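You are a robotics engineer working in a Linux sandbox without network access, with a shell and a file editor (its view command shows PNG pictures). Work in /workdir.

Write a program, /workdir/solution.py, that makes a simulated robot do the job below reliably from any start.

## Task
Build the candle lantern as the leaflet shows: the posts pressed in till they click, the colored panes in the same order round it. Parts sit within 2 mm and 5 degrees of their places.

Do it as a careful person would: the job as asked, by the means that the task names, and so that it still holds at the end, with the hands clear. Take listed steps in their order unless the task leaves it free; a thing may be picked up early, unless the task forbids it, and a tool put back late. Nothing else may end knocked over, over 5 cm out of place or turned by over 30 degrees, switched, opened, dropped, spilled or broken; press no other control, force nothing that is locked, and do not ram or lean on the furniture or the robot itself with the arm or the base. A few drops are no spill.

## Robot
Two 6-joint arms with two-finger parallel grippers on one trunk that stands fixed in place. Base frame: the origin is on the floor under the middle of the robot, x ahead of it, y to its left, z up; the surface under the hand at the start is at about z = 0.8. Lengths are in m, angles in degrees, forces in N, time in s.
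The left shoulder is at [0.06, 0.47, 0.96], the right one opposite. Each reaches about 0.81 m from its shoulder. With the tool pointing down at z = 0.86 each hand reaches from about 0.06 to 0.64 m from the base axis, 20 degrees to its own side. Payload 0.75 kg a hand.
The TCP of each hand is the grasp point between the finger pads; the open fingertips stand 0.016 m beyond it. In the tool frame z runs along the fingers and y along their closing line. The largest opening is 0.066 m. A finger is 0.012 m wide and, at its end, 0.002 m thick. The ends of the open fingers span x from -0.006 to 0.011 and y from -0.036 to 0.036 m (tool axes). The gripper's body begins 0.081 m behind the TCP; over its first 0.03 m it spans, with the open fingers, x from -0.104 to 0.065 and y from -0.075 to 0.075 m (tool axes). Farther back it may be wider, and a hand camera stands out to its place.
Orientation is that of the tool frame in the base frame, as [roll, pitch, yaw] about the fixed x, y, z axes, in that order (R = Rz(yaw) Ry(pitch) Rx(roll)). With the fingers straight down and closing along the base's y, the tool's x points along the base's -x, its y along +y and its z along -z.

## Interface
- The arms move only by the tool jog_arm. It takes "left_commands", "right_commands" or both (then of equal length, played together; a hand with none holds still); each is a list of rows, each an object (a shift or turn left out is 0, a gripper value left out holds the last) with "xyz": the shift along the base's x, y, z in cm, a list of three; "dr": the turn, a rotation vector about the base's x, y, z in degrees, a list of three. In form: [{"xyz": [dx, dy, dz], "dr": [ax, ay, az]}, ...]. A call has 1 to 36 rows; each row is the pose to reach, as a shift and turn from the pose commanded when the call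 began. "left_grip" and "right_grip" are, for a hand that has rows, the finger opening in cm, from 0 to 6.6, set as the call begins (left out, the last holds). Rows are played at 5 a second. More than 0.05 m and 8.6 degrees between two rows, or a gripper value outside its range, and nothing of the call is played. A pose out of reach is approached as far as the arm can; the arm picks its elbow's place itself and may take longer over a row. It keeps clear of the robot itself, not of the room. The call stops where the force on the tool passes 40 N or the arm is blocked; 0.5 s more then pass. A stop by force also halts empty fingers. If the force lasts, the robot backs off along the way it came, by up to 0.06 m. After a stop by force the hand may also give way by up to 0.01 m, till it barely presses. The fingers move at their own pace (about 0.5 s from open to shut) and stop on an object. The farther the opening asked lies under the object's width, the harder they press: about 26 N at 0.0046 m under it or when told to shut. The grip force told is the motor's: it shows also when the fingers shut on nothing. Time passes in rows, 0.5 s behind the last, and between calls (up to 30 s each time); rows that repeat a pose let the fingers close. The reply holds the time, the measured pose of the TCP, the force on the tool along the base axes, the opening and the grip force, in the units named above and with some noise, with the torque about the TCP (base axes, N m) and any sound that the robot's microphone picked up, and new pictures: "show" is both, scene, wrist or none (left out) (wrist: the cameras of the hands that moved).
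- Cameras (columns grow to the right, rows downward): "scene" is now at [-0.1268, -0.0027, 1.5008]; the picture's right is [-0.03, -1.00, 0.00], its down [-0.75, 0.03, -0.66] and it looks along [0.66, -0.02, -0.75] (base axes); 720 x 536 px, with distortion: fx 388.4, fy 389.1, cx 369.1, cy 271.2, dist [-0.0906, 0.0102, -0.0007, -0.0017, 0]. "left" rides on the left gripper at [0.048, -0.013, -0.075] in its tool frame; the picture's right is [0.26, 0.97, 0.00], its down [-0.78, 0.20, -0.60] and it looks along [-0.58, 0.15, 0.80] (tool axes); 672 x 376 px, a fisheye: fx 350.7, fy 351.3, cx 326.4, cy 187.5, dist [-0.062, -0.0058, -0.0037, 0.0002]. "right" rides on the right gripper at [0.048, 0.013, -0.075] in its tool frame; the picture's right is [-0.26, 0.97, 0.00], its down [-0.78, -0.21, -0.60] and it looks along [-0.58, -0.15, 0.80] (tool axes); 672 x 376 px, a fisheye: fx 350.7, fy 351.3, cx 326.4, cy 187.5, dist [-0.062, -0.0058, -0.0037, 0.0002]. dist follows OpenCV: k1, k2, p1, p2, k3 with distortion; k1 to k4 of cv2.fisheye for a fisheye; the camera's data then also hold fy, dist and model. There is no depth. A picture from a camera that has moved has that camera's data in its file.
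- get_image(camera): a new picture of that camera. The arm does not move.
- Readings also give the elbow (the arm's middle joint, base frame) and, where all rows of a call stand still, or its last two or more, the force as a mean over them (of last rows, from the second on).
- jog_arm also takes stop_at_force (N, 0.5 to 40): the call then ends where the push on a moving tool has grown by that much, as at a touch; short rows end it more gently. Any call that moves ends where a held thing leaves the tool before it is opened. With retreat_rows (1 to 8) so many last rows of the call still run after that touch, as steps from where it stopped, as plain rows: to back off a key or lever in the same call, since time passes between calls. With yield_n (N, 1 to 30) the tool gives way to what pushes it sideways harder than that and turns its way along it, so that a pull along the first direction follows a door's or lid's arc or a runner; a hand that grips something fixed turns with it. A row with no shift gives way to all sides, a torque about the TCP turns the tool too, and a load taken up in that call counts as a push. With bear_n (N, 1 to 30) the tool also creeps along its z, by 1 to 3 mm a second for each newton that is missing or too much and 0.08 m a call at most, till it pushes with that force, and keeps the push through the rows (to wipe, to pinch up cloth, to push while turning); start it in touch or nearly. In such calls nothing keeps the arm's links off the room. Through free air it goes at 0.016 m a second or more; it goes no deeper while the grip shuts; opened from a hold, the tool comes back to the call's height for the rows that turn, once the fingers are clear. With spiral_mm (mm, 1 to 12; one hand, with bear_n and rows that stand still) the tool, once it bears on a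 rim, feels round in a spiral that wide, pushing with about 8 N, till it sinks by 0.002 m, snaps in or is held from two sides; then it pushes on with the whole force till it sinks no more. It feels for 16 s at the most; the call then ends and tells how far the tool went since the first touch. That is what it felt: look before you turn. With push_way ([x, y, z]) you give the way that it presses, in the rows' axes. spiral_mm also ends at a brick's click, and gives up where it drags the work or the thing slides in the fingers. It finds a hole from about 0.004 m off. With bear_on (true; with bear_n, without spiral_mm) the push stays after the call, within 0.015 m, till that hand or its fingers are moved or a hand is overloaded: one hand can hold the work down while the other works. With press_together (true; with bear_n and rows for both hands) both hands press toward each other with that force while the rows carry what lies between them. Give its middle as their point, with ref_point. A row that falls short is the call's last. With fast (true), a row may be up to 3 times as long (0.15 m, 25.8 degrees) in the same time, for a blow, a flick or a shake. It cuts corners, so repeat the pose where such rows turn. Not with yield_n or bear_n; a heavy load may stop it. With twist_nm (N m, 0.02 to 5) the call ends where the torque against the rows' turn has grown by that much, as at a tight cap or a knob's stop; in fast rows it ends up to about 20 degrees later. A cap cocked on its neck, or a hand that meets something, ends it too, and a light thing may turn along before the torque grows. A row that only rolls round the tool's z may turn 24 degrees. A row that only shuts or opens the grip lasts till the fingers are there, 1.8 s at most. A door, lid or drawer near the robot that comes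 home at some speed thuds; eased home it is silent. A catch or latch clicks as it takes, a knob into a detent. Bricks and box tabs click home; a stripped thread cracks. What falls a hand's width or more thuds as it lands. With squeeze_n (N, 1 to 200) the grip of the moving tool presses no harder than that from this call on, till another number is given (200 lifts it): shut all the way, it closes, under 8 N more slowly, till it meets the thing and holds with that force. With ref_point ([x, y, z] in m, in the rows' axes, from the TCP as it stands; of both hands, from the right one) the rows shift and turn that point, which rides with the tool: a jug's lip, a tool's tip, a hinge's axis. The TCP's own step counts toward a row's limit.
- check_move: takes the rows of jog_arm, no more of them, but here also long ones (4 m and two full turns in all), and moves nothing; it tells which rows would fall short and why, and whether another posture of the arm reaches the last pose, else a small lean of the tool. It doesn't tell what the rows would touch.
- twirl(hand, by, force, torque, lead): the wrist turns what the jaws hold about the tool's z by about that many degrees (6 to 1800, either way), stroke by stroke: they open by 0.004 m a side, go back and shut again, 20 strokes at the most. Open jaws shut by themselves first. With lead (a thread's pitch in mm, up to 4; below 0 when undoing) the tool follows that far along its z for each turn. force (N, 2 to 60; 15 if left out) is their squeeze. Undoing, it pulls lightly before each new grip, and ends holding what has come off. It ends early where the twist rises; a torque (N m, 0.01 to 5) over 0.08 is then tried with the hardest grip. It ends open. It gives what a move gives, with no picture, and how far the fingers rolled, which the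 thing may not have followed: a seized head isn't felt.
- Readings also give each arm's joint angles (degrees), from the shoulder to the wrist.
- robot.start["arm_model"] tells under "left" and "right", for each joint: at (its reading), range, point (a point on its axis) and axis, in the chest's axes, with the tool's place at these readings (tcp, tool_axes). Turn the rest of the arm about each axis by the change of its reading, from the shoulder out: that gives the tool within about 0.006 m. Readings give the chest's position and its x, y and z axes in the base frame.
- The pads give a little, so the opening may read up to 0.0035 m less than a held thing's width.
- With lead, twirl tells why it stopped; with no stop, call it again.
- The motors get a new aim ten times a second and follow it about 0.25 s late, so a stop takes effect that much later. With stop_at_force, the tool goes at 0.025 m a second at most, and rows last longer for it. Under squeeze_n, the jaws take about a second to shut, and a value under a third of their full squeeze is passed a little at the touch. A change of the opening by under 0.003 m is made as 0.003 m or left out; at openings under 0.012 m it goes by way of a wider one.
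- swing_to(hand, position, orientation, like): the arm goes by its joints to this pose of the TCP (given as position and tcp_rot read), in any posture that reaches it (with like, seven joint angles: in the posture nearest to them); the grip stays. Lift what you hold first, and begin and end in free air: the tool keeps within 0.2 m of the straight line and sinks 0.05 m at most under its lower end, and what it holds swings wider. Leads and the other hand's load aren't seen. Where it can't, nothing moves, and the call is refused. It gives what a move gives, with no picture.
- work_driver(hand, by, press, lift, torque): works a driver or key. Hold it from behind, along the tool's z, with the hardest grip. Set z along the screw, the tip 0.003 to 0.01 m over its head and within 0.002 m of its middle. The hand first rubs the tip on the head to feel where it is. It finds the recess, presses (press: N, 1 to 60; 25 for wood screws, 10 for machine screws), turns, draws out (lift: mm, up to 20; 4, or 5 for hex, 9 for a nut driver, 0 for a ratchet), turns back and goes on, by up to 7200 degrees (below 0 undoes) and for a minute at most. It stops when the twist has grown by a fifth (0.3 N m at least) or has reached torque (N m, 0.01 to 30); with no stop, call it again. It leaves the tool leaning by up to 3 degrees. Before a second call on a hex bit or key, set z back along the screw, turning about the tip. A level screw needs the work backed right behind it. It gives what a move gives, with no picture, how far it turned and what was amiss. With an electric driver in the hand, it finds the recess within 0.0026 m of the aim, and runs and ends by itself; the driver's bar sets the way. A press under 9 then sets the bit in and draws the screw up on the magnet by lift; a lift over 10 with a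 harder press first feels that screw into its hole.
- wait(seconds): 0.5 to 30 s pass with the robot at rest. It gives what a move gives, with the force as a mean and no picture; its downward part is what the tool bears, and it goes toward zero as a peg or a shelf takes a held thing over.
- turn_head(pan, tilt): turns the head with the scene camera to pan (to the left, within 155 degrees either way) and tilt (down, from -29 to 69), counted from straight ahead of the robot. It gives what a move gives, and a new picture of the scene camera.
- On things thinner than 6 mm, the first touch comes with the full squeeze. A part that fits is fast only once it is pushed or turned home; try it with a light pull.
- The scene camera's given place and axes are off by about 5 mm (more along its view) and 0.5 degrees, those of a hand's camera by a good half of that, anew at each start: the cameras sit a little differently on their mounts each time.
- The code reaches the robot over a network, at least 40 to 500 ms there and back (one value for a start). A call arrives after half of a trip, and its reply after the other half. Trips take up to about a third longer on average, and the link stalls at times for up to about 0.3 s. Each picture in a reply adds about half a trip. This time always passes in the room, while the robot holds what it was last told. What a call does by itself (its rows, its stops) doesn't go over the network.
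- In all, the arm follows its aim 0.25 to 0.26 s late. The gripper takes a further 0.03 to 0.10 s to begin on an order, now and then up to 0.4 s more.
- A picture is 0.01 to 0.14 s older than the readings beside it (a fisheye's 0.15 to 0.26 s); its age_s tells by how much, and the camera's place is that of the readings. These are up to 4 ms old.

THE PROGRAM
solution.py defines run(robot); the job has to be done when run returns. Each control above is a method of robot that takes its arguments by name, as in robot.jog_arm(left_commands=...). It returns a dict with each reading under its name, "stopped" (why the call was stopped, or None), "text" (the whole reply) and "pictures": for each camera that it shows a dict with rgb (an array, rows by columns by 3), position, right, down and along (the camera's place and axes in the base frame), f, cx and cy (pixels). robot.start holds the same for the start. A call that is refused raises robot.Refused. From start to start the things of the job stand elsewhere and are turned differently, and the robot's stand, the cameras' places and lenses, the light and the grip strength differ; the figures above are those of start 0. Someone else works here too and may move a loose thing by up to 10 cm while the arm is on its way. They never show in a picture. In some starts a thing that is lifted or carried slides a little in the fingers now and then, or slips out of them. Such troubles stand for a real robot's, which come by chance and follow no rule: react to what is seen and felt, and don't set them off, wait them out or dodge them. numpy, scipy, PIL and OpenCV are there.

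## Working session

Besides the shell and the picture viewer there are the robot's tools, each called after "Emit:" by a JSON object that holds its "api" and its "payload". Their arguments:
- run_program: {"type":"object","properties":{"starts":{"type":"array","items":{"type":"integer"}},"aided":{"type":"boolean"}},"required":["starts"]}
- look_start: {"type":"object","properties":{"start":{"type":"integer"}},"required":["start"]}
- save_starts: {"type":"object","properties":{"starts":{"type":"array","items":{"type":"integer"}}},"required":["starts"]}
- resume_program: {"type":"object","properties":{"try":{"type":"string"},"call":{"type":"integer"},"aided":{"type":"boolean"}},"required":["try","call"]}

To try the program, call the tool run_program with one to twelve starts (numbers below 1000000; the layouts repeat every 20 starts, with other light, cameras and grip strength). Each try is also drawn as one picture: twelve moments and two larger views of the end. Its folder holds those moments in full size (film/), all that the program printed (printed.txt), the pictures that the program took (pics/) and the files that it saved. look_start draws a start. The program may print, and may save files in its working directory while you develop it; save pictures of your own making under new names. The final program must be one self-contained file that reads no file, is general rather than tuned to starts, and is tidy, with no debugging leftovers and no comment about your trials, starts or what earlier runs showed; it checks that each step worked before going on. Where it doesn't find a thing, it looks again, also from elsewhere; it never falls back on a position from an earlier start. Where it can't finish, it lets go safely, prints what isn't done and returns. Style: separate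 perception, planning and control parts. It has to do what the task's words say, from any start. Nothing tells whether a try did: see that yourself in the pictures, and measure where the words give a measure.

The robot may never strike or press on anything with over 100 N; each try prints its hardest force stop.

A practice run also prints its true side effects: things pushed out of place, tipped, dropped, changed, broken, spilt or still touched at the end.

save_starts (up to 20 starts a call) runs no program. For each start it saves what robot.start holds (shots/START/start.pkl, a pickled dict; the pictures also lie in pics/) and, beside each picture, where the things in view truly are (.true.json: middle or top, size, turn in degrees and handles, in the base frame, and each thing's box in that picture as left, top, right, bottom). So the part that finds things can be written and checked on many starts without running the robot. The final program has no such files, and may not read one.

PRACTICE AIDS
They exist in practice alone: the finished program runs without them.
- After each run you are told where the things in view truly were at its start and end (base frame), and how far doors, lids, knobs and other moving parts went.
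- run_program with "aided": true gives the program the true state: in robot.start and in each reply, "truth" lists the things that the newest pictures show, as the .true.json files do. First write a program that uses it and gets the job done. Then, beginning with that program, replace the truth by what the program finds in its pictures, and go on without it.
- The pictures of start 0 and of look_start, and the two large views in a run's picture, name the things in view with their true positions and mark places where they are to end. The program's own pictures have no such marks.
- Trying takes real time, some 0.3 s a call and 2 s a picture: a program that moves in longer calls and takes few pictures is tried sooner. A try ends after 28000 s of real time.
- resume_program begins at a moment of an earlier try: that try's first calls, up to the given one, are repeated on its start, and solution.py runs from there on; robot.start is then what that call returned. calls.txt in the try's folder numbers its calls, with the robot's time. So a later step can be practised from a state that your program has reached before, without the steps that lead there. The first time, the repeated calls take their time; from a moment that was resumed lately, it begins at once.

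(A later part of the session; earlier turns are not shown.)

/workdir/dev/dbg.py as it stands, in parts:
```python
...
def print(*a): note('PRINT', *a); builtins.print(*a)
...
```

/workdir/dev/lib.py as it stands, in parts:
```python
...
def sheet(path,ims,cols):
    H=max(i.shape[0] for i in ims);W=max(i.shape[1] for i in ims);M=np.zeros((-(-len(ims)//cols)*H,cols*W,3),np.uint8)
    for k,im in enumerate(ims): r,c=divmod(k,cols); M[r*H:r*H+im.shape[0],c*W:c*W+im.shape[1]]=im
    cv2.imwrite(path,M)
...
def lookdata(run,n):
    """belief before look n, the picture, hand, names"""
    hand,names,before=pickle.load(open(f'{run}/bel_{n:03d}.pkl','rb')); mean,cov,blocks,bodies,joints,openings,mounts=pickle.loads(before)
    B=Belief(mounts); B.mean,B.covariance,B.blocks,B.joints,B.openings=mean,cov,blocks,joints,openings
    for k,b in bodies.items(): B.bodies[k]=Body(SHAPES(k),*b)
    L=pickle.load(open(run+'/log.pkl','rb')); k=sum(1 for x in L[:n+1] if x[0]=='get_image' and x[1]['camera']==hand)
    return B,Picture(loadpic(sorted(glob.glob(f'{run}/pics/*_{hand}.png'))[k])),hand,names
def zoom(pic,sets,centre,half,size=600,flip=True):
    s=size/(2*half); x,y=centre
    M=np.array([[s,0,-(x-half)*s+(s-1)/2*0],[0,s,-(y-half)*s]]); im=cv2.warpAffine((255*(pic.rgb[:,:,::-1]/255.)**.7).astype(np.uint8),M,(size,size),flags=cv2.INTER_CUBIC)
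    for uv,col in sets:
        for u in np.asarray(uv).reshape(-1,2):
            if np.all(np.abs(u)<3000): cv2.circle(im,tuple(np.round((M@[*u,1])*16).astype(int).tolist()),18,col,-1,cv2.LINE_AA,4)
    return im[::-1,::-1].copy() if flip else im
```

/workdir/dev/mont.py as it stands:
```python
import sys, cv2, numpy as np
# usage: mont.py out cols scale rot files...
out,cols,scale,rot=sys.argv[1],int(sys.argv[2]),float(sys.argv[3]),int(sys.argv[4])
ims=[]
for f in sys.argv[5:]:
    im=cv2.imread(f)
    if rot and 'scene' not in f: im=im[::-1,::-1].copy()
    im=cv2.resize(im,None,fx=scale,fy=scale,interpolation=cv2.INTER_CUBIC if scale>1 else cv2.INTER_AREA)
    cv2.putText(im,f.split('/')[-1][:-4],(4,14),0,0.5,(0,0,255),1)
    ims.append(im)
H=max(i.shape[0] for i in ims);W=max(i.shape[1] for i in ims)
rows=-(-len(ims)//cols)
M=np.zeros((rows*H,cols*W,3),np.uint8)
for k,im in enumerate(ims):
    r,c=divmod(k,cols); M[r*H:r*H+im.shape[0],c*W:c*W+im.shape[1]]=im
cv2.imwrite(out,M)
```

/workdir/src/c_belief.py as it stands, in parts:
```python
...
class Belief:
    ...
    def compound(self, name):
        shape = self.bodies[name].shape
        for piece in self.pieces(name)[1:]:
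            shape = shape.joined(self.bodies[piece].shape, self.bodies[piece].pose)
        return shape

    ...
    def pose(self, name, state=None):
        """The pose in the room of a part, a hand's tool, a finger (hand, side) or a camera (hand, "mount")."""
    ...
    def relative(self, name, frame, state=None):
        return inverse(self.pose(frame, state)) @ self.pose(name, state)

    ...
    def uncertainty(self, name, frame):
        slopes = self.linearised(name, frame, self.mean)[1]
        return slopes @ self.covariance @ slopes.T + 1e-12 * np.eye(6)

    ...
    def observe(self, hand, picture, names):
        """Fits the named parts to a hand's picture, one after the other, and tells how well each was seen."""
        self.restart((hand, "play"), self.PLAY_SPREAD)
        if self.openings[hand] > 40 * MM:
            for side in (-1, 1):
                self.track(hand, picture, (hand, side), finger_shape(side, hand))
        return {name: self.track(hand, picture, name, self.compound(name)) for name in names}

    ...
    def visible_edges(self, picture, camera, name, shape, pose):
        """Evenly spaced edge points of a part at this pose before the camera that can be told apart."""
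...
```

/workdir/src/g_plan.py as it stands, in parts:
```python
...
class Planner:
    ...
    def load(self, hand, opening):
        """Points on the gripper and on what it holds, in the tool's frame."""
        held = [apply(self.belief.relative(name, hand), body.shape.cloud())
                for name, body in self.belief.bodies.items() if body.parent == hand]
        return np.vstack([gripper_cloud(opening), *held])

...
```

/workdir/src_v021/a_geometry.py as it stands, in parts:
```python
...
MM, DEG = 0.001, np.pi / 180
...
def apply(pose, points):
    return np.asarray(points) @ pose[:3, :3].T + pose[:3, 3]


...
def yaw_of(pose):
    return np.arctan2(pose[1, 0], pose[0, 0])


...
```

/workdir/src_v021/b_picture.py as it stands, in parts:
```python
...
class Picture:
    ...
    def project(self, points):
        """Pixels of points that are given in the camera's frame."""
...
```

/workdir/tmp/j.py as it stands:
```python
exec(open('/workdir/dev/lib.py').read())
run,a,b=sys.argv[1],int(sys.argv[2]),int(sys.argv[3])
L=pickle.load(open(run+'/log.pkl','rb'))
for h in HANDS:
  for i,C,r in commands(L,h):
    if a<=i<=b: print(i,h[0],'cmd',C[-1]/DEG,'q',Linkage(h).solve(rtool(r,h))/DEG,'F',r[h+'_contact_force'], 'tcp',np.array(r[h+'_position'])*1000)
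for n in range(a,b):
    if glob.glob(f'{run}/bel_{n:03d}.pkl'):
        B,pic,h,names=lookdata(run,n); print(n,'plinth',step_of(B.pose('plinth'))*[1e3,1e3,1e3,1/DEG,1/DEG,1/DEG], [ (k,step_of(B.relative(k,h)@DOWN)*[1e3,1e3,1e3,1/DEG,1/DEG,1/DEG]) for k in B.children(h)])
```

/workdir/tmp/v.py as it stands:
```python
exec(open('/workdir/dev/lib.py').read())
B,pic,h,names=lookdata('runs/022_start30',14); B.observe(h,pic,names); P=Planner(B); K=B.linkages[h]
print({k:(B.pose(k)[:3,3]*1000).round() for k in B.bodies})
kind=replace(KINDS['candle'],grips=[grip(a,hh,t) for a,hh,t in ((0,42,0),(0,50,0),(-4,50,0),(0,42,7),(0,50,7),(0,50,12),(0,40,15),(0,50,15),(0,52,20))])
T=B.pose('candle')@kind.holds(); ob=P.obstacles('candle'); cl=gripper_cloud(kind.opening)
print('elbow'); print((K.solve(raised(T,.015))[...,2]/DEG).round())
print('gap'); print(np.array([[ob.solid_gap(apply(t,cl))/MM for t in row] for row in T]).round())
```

View /workdir/tmp/a.png

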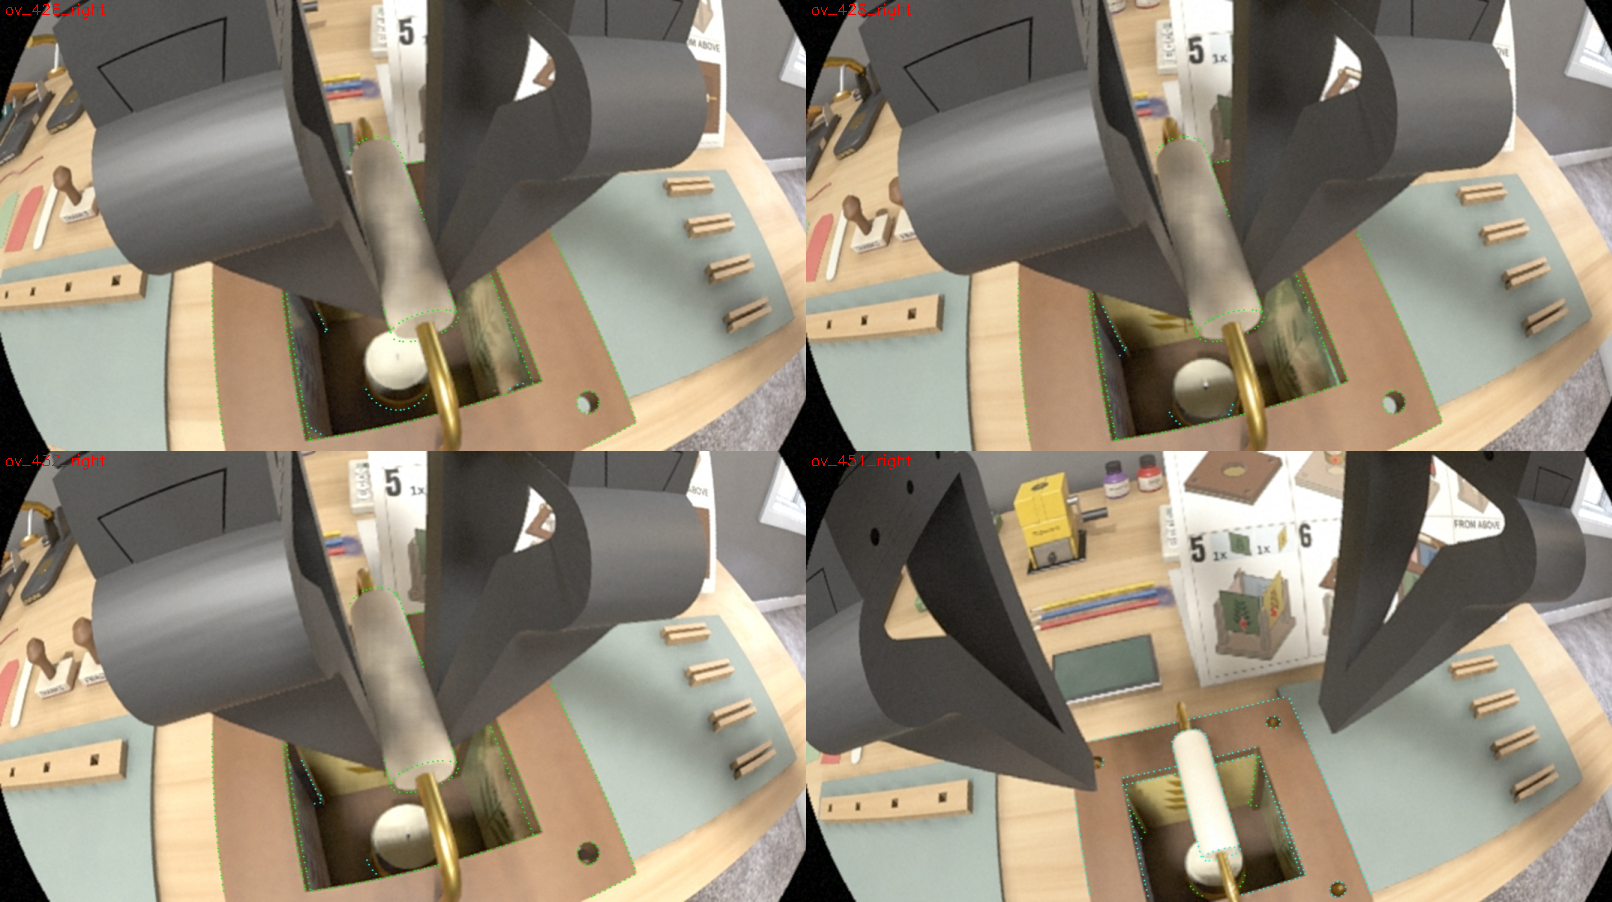

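```bash
cd /workdir && sed -i 's/start30.,14/start30'"'"',13/' tmp/v.py && python3 tmp/v.py; python3 dev/mont.py tmp/a.png 2 0.6 0 runs/022_start30/ov_011_left.jpg runs/022_start30/ov_013_left.jpg runs/022_start35/ov_200_right.jpg runs/022_start35/ov_264_right.jpg
```

```text
{'post mat': array([529., 312., 809.]), 'pane mat': array([ 537., -303.,  808.]), 'plinth': array([493.,  28., 818.]), 'top': array([ 528., -171.,  808.]), 'yellow pane': array([ 458., -370.,  808.]), 'green pane': array([ 553., -371.,  808.]), 'blue pane': array([ 506., -369.,  808.]), 'pink pane': array([ 611., -376.,  808.]), 'fourth post': array([587., 417., 818.]), 'third post': array([587., 346., 818.]), 'second post': array([595., 283., 820.]), 'first post': array([595., 211., 820.]), 'candle': array([647., 412., 803.])}
elbow
[[11. 11. 11. 34. 31. 45. 53. 51. 60.]
 [11. 11. 11. 32. 30. 44. 51. 50. 58.]
 [11. 11. 11. 24. 20. 34. 41. 40. 46.]
 [11. 11. 11. 11. 11. 11. 11. 11. 11.]
 [11. 11. 11. 11. 11. 11. 11. 11. 11.]
 [11. 11. 11. 11. 11. 11. 11. 11. 11.]
 [11. 11. 11. 11. 11. 11. 11. 11. 11.]
 [11. 11. 11. 11. 11. 11. 11. 11. 11.]
 [11. 11. 11. 11. 11. 11. 11. 11. 11.]
 [11. 11. 11. 11. 11. 11. 11. 11. 11.]
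 [11. 11. 11. 11. 11. 21. 30. 27. 33.]
 [11. 11. 11. 29. 26. 40. 47. 45. 53.]]
gap
[[ 2. 10. 10.  1.  4.  1. -2. -1. -0.]
 [ 4. 10. 11.  2.  7.  1. -2. -2. -1.]
 [ 4. 10. 10.  2.  5.  1. -1. -1. -1.]
 [ 0.  0.  0. -0. -0. -1. -2. -1. -1.]
 [-1. -1. -3. -3. -2. -1. -2. -0.  2.]
 [ 3. 10. 10.  9. 16. 17. 12. 16. 16.]
 [ 2. 10. 11.  9. 17. 21. 15. 24. 32.]
 [ 3. 10. 11. 12. 19. 25. 19. 28. 33.]
 [ 2.  5.  7.  9. 12. 17. 14. 20. 22.]
 [-2. -1. -2. -2. -1. -2. -2. -2. -1.]
 [-0. -0. -0. -2. -2. -2. -2. -2. -1.]
 [ 2. 10. 10.  3.  4.  2. -2. -1.  3.]]
```

View /workdir/tmp/a.png

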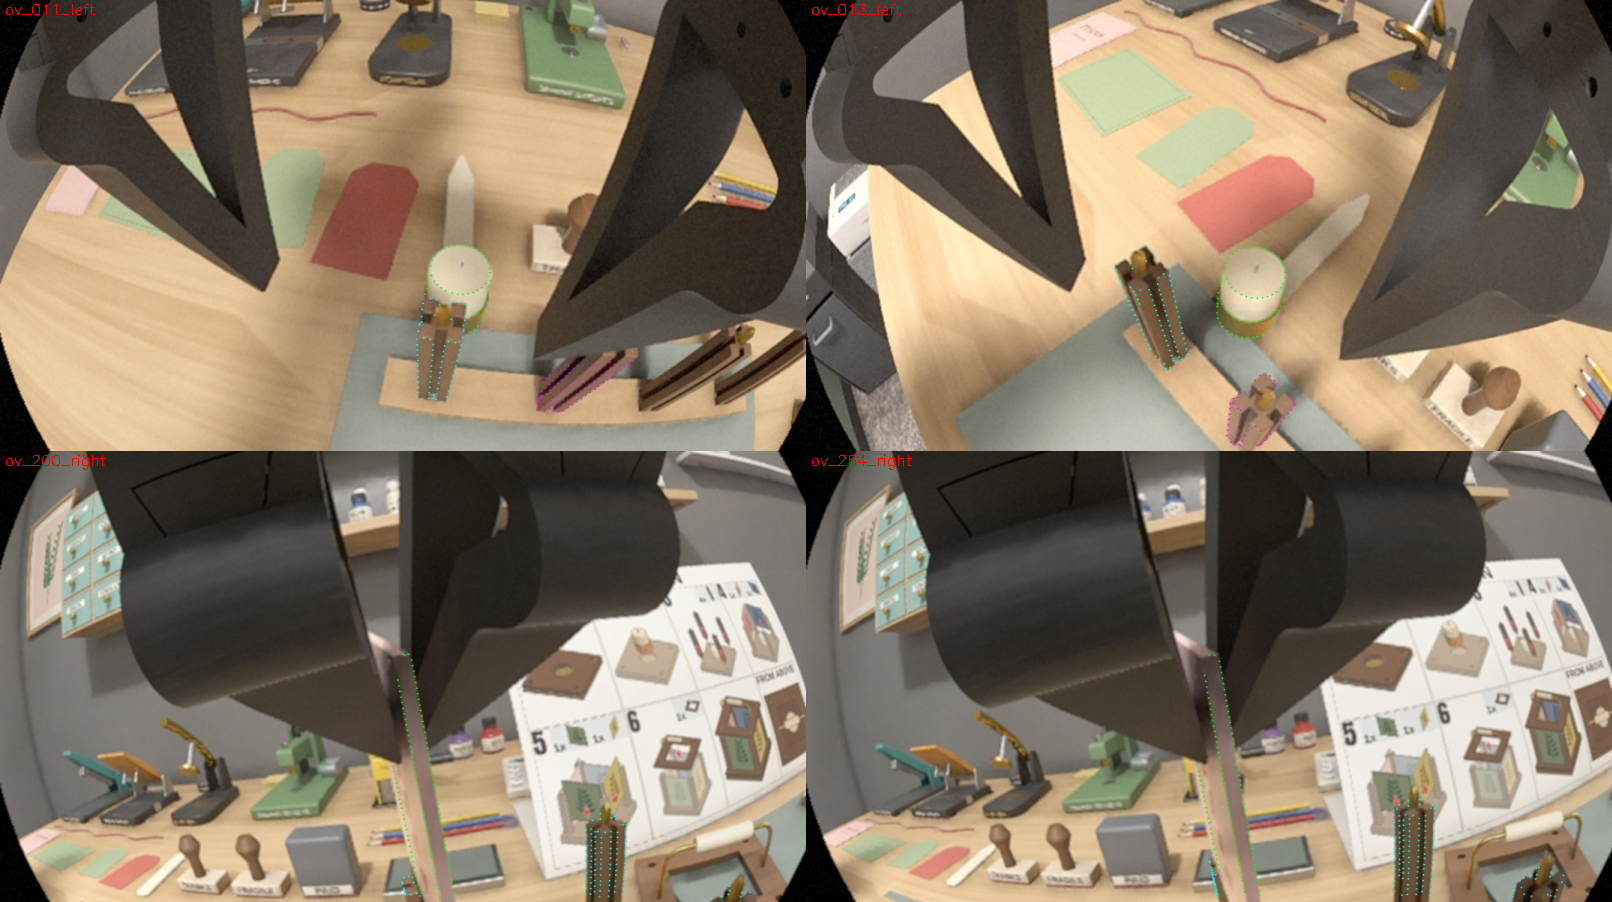

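```bash
cd /workdir && python3 tmp/j.py runs/022_start35 261 270 | cut -c1-220; python3 tmp/j.py runs/022_start35 188 204 | grep plinth| cut -c1-220; cat > tmp/v.py <<'E'
exec(open('/workdir/dev/lib.py').read())
run='runs/022_start35'; ims=[]
L=pickle.load(open(run+'/log.pkl','rb'))
for n in (192,194,200,264,269):
    B,pic,h,names=lookdata(run,n); B.observe(h,pic,names)
    print(n,[(t['name'],t['centre'],t['yaw'],t['tilt']) for t in L[n][2].get('truth',[]) if 'pink' in t['name'] or 'plinth' in t['name']])
    print('   bel pane centre',apply(B.pose('pink pane'),Z*.049).round(4),yaw_of(B.pose('pink pane'))/DEG,'plinth',B.pose('plinth')[:3,3].round(4),yaw_of(B.pose('plinth'))/DEG)
    U=B.uncertainty('pink pane','plinth'); print('   sd',np.sqrt(np.diag(U))*[1e3,1e3,1e3,57,57,57])
    sets=[]
    for k,nm in enumerate(names):
        T=B.relative(nm,(h,'mount')); sets.append((pic.project(apply(T,B.visible_edges(pic,(h,'mount'),nm,B.compound(nm),T)[0])),[(0,255,0),(255,255,0)][k]))
    if n!=194: ims.append(zoom(pic,sets,(290,110),120,700))
sheet('tmp/a.png',ims,2)
E
python3 tmp/v.py
```

```text
261 r cmd [ 75.2   40.83  46.76 -47.77  71.88  69.69] q [ 75.05  43.09  46.87 -47.51  72.15  69.8 ] F [3.2, 13.1, 0.6] tcp [ 353.    83.3 1009.8]
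263 r cmd [ 74.94  40.83  48.81 -48.12  70.61  70.28] q [ 75.09  42.63  49.34 -47.71  70.32  70.38] F [2.8, 10.5, 0.3] tcp [ 351.6   83.7 1000.8]
265 r cmd [ 74.7   44.74  56.01 -51.33  64.03  79.19] q [ 75.86  44.21  55.8  -52.79  64.43  79.07] F [-4.2, -6.0, 12.5] tcp [349.2  90.  958.6]
266 r cmd [ 74.7   44.74  56.01 -51.33  64.03  79.19] q [ 74.76  44.94  56.92 -51.36  63.7   79.2 ] F [-0.3, -0.6, 2.0] tcp [355.9  83.4 940.6]
267 r cmd [ 77.29  39.48  59.69 -51.97  66.1   80.24] q [ 77.4   40.98  60.16 -51.51  66.35  80.13] F [0.5, 2.0, -0.3] tcp [329.3  77.5 961.8]
268 r cmd [ 80.44  35.65  62.   -51.87  69.7   80.77] q [ 80.56  36.9   62.68 -51.4   69.97  80.85] F [-1.1, -4.3, -1.3] tcp [298.7  70.1 986.9]
270 r cmd [  -8.78    3.24  119.63   46.24   73.17 -117.99] q [  -8.78    3.1   119.79   45.66   73.22 -117.58] F [1.2, 0.6, 2.2] tcp [ 381.2 -381.   949.7]
262 plinth [387.42  50.18 818.18  -0.18   0.   102.08] [('pink pane', array([51.5 ,  0.11, 76.12, -0.29, 49.71,  1.65]))]
264 plinth [387.59  50.04 818.18  -0.18   0.   101.98] [('pink pane', array([51.48,  0.11, 76.14, -0.29, 49.7 ,  1.65]))]
269 plinth [387.54  50.13 818.18  -0.18   0.   102.04] []
189 plinth [387.57  49.98 818.43  -0.17   0.15 101.93] [('pink pane', array([42.25,  0.  , 80.32, -0.  , 43.26, -0.  ]))]
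192 plinth [387.57  49.98 818.43  -0.17   0.15 101.93] [('pink pane', array([42.05, -0.24, 79.66,  0.03, 43.34,  0.02]))]
194 plinth [387.53  49.94 818.42  -0.14   0.13 101.94] [('pink pane', array([52.98,  0.2 , 74.33, -0.15, 49.8 ,  1.62]))]
196 plinth [387.7   49.96 818.31  -0.13   0.14 101.99] [('pink pane', array([52.36,  0.18, 74.98, -0.2 , 49.66,  1.61]))]
198 plinth [387.75  49.98 818.27  -0.14   0.12 102.01] [('pink pane', array([52.22,  0.18, 75.27, -0.24, 49.77,  1.62]))]
200 plinth [387.8   50.01 818.26  -0.16   0.1  102.03] [('pink pane', array([52.19,  0.18, 75.44, -0.26, 49.87,  1.62]))]
203 plinth [387.76  49.94 818.22  -0.18   0.09 102.04] [('pink pane', array([52.09,  0.17, 75.59, -0.27, 49.87,  1.62]))]
192 [('lantern plinth', [0.38, 0.048, 0.809], 12.0, 0), ('pink pane', [0.223, -0.003, 1.009], -162.0, 14)]
   bel pane centre [ 0.23 -0.    1.01] 16.77495315272169 plinth [0.39 0.05 0.82] 101.9484532227711
   sd [1.38 0.33 0.85 0.16 0.89 0.14]
194 [('lantern plinth', [0.38, 0.048, 0.809], 12.0, 0), ('pink pane', [0.377, 0.096, 0.993], -167.0, 6)]
   bel pane centre [0.38 0.1  0.99] 11.905252512499924 plinth [0.39 0.05 0.82] 101.98238699101456
   sd [1.08 0.33 0.62 0.17 0.65 0.17]
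200 [('lantern plinth', [0.38, 0.048, 0.809], 12.0, 0), ('pink pane', [0.374, 0.097, 0.974], -167.0, 6)]
   bel pane centre [0.38 0.1  0.97] 11.758747135527543 plinth [0.39 0.05 0.82] 102.03942455086313
   sd [0.65 0.17 0.38 0.13 0.41 0.14]
264 [('lantern plinth', [0.38, 0.048, 0.809], 12.0, 0), ('pink pane', [0.37, 0.098, 0.966], -166.0, 7)]
   bel pane centre [0.37 0.1  0.96] 13.076200414214465 plinth [0.39 0.05 0.82] 102.09285289897147
   sd [1.27 0.2  0.57 0.15 0.8  0.16]
269 [('lantern plinth', [0.385, 0.057, 0.809], 6.0, 0), ('pink pane', [0.507, 0.125, 0.801], -74.0, 90)]
   bel pane centre [0.39 0.1  0.87] 10.692056516503538 plinth [0.39 0.06 0.82] 95.92984925485041
   sd [0.98 0.86 0.51 0.5  0.98 0.18]
```

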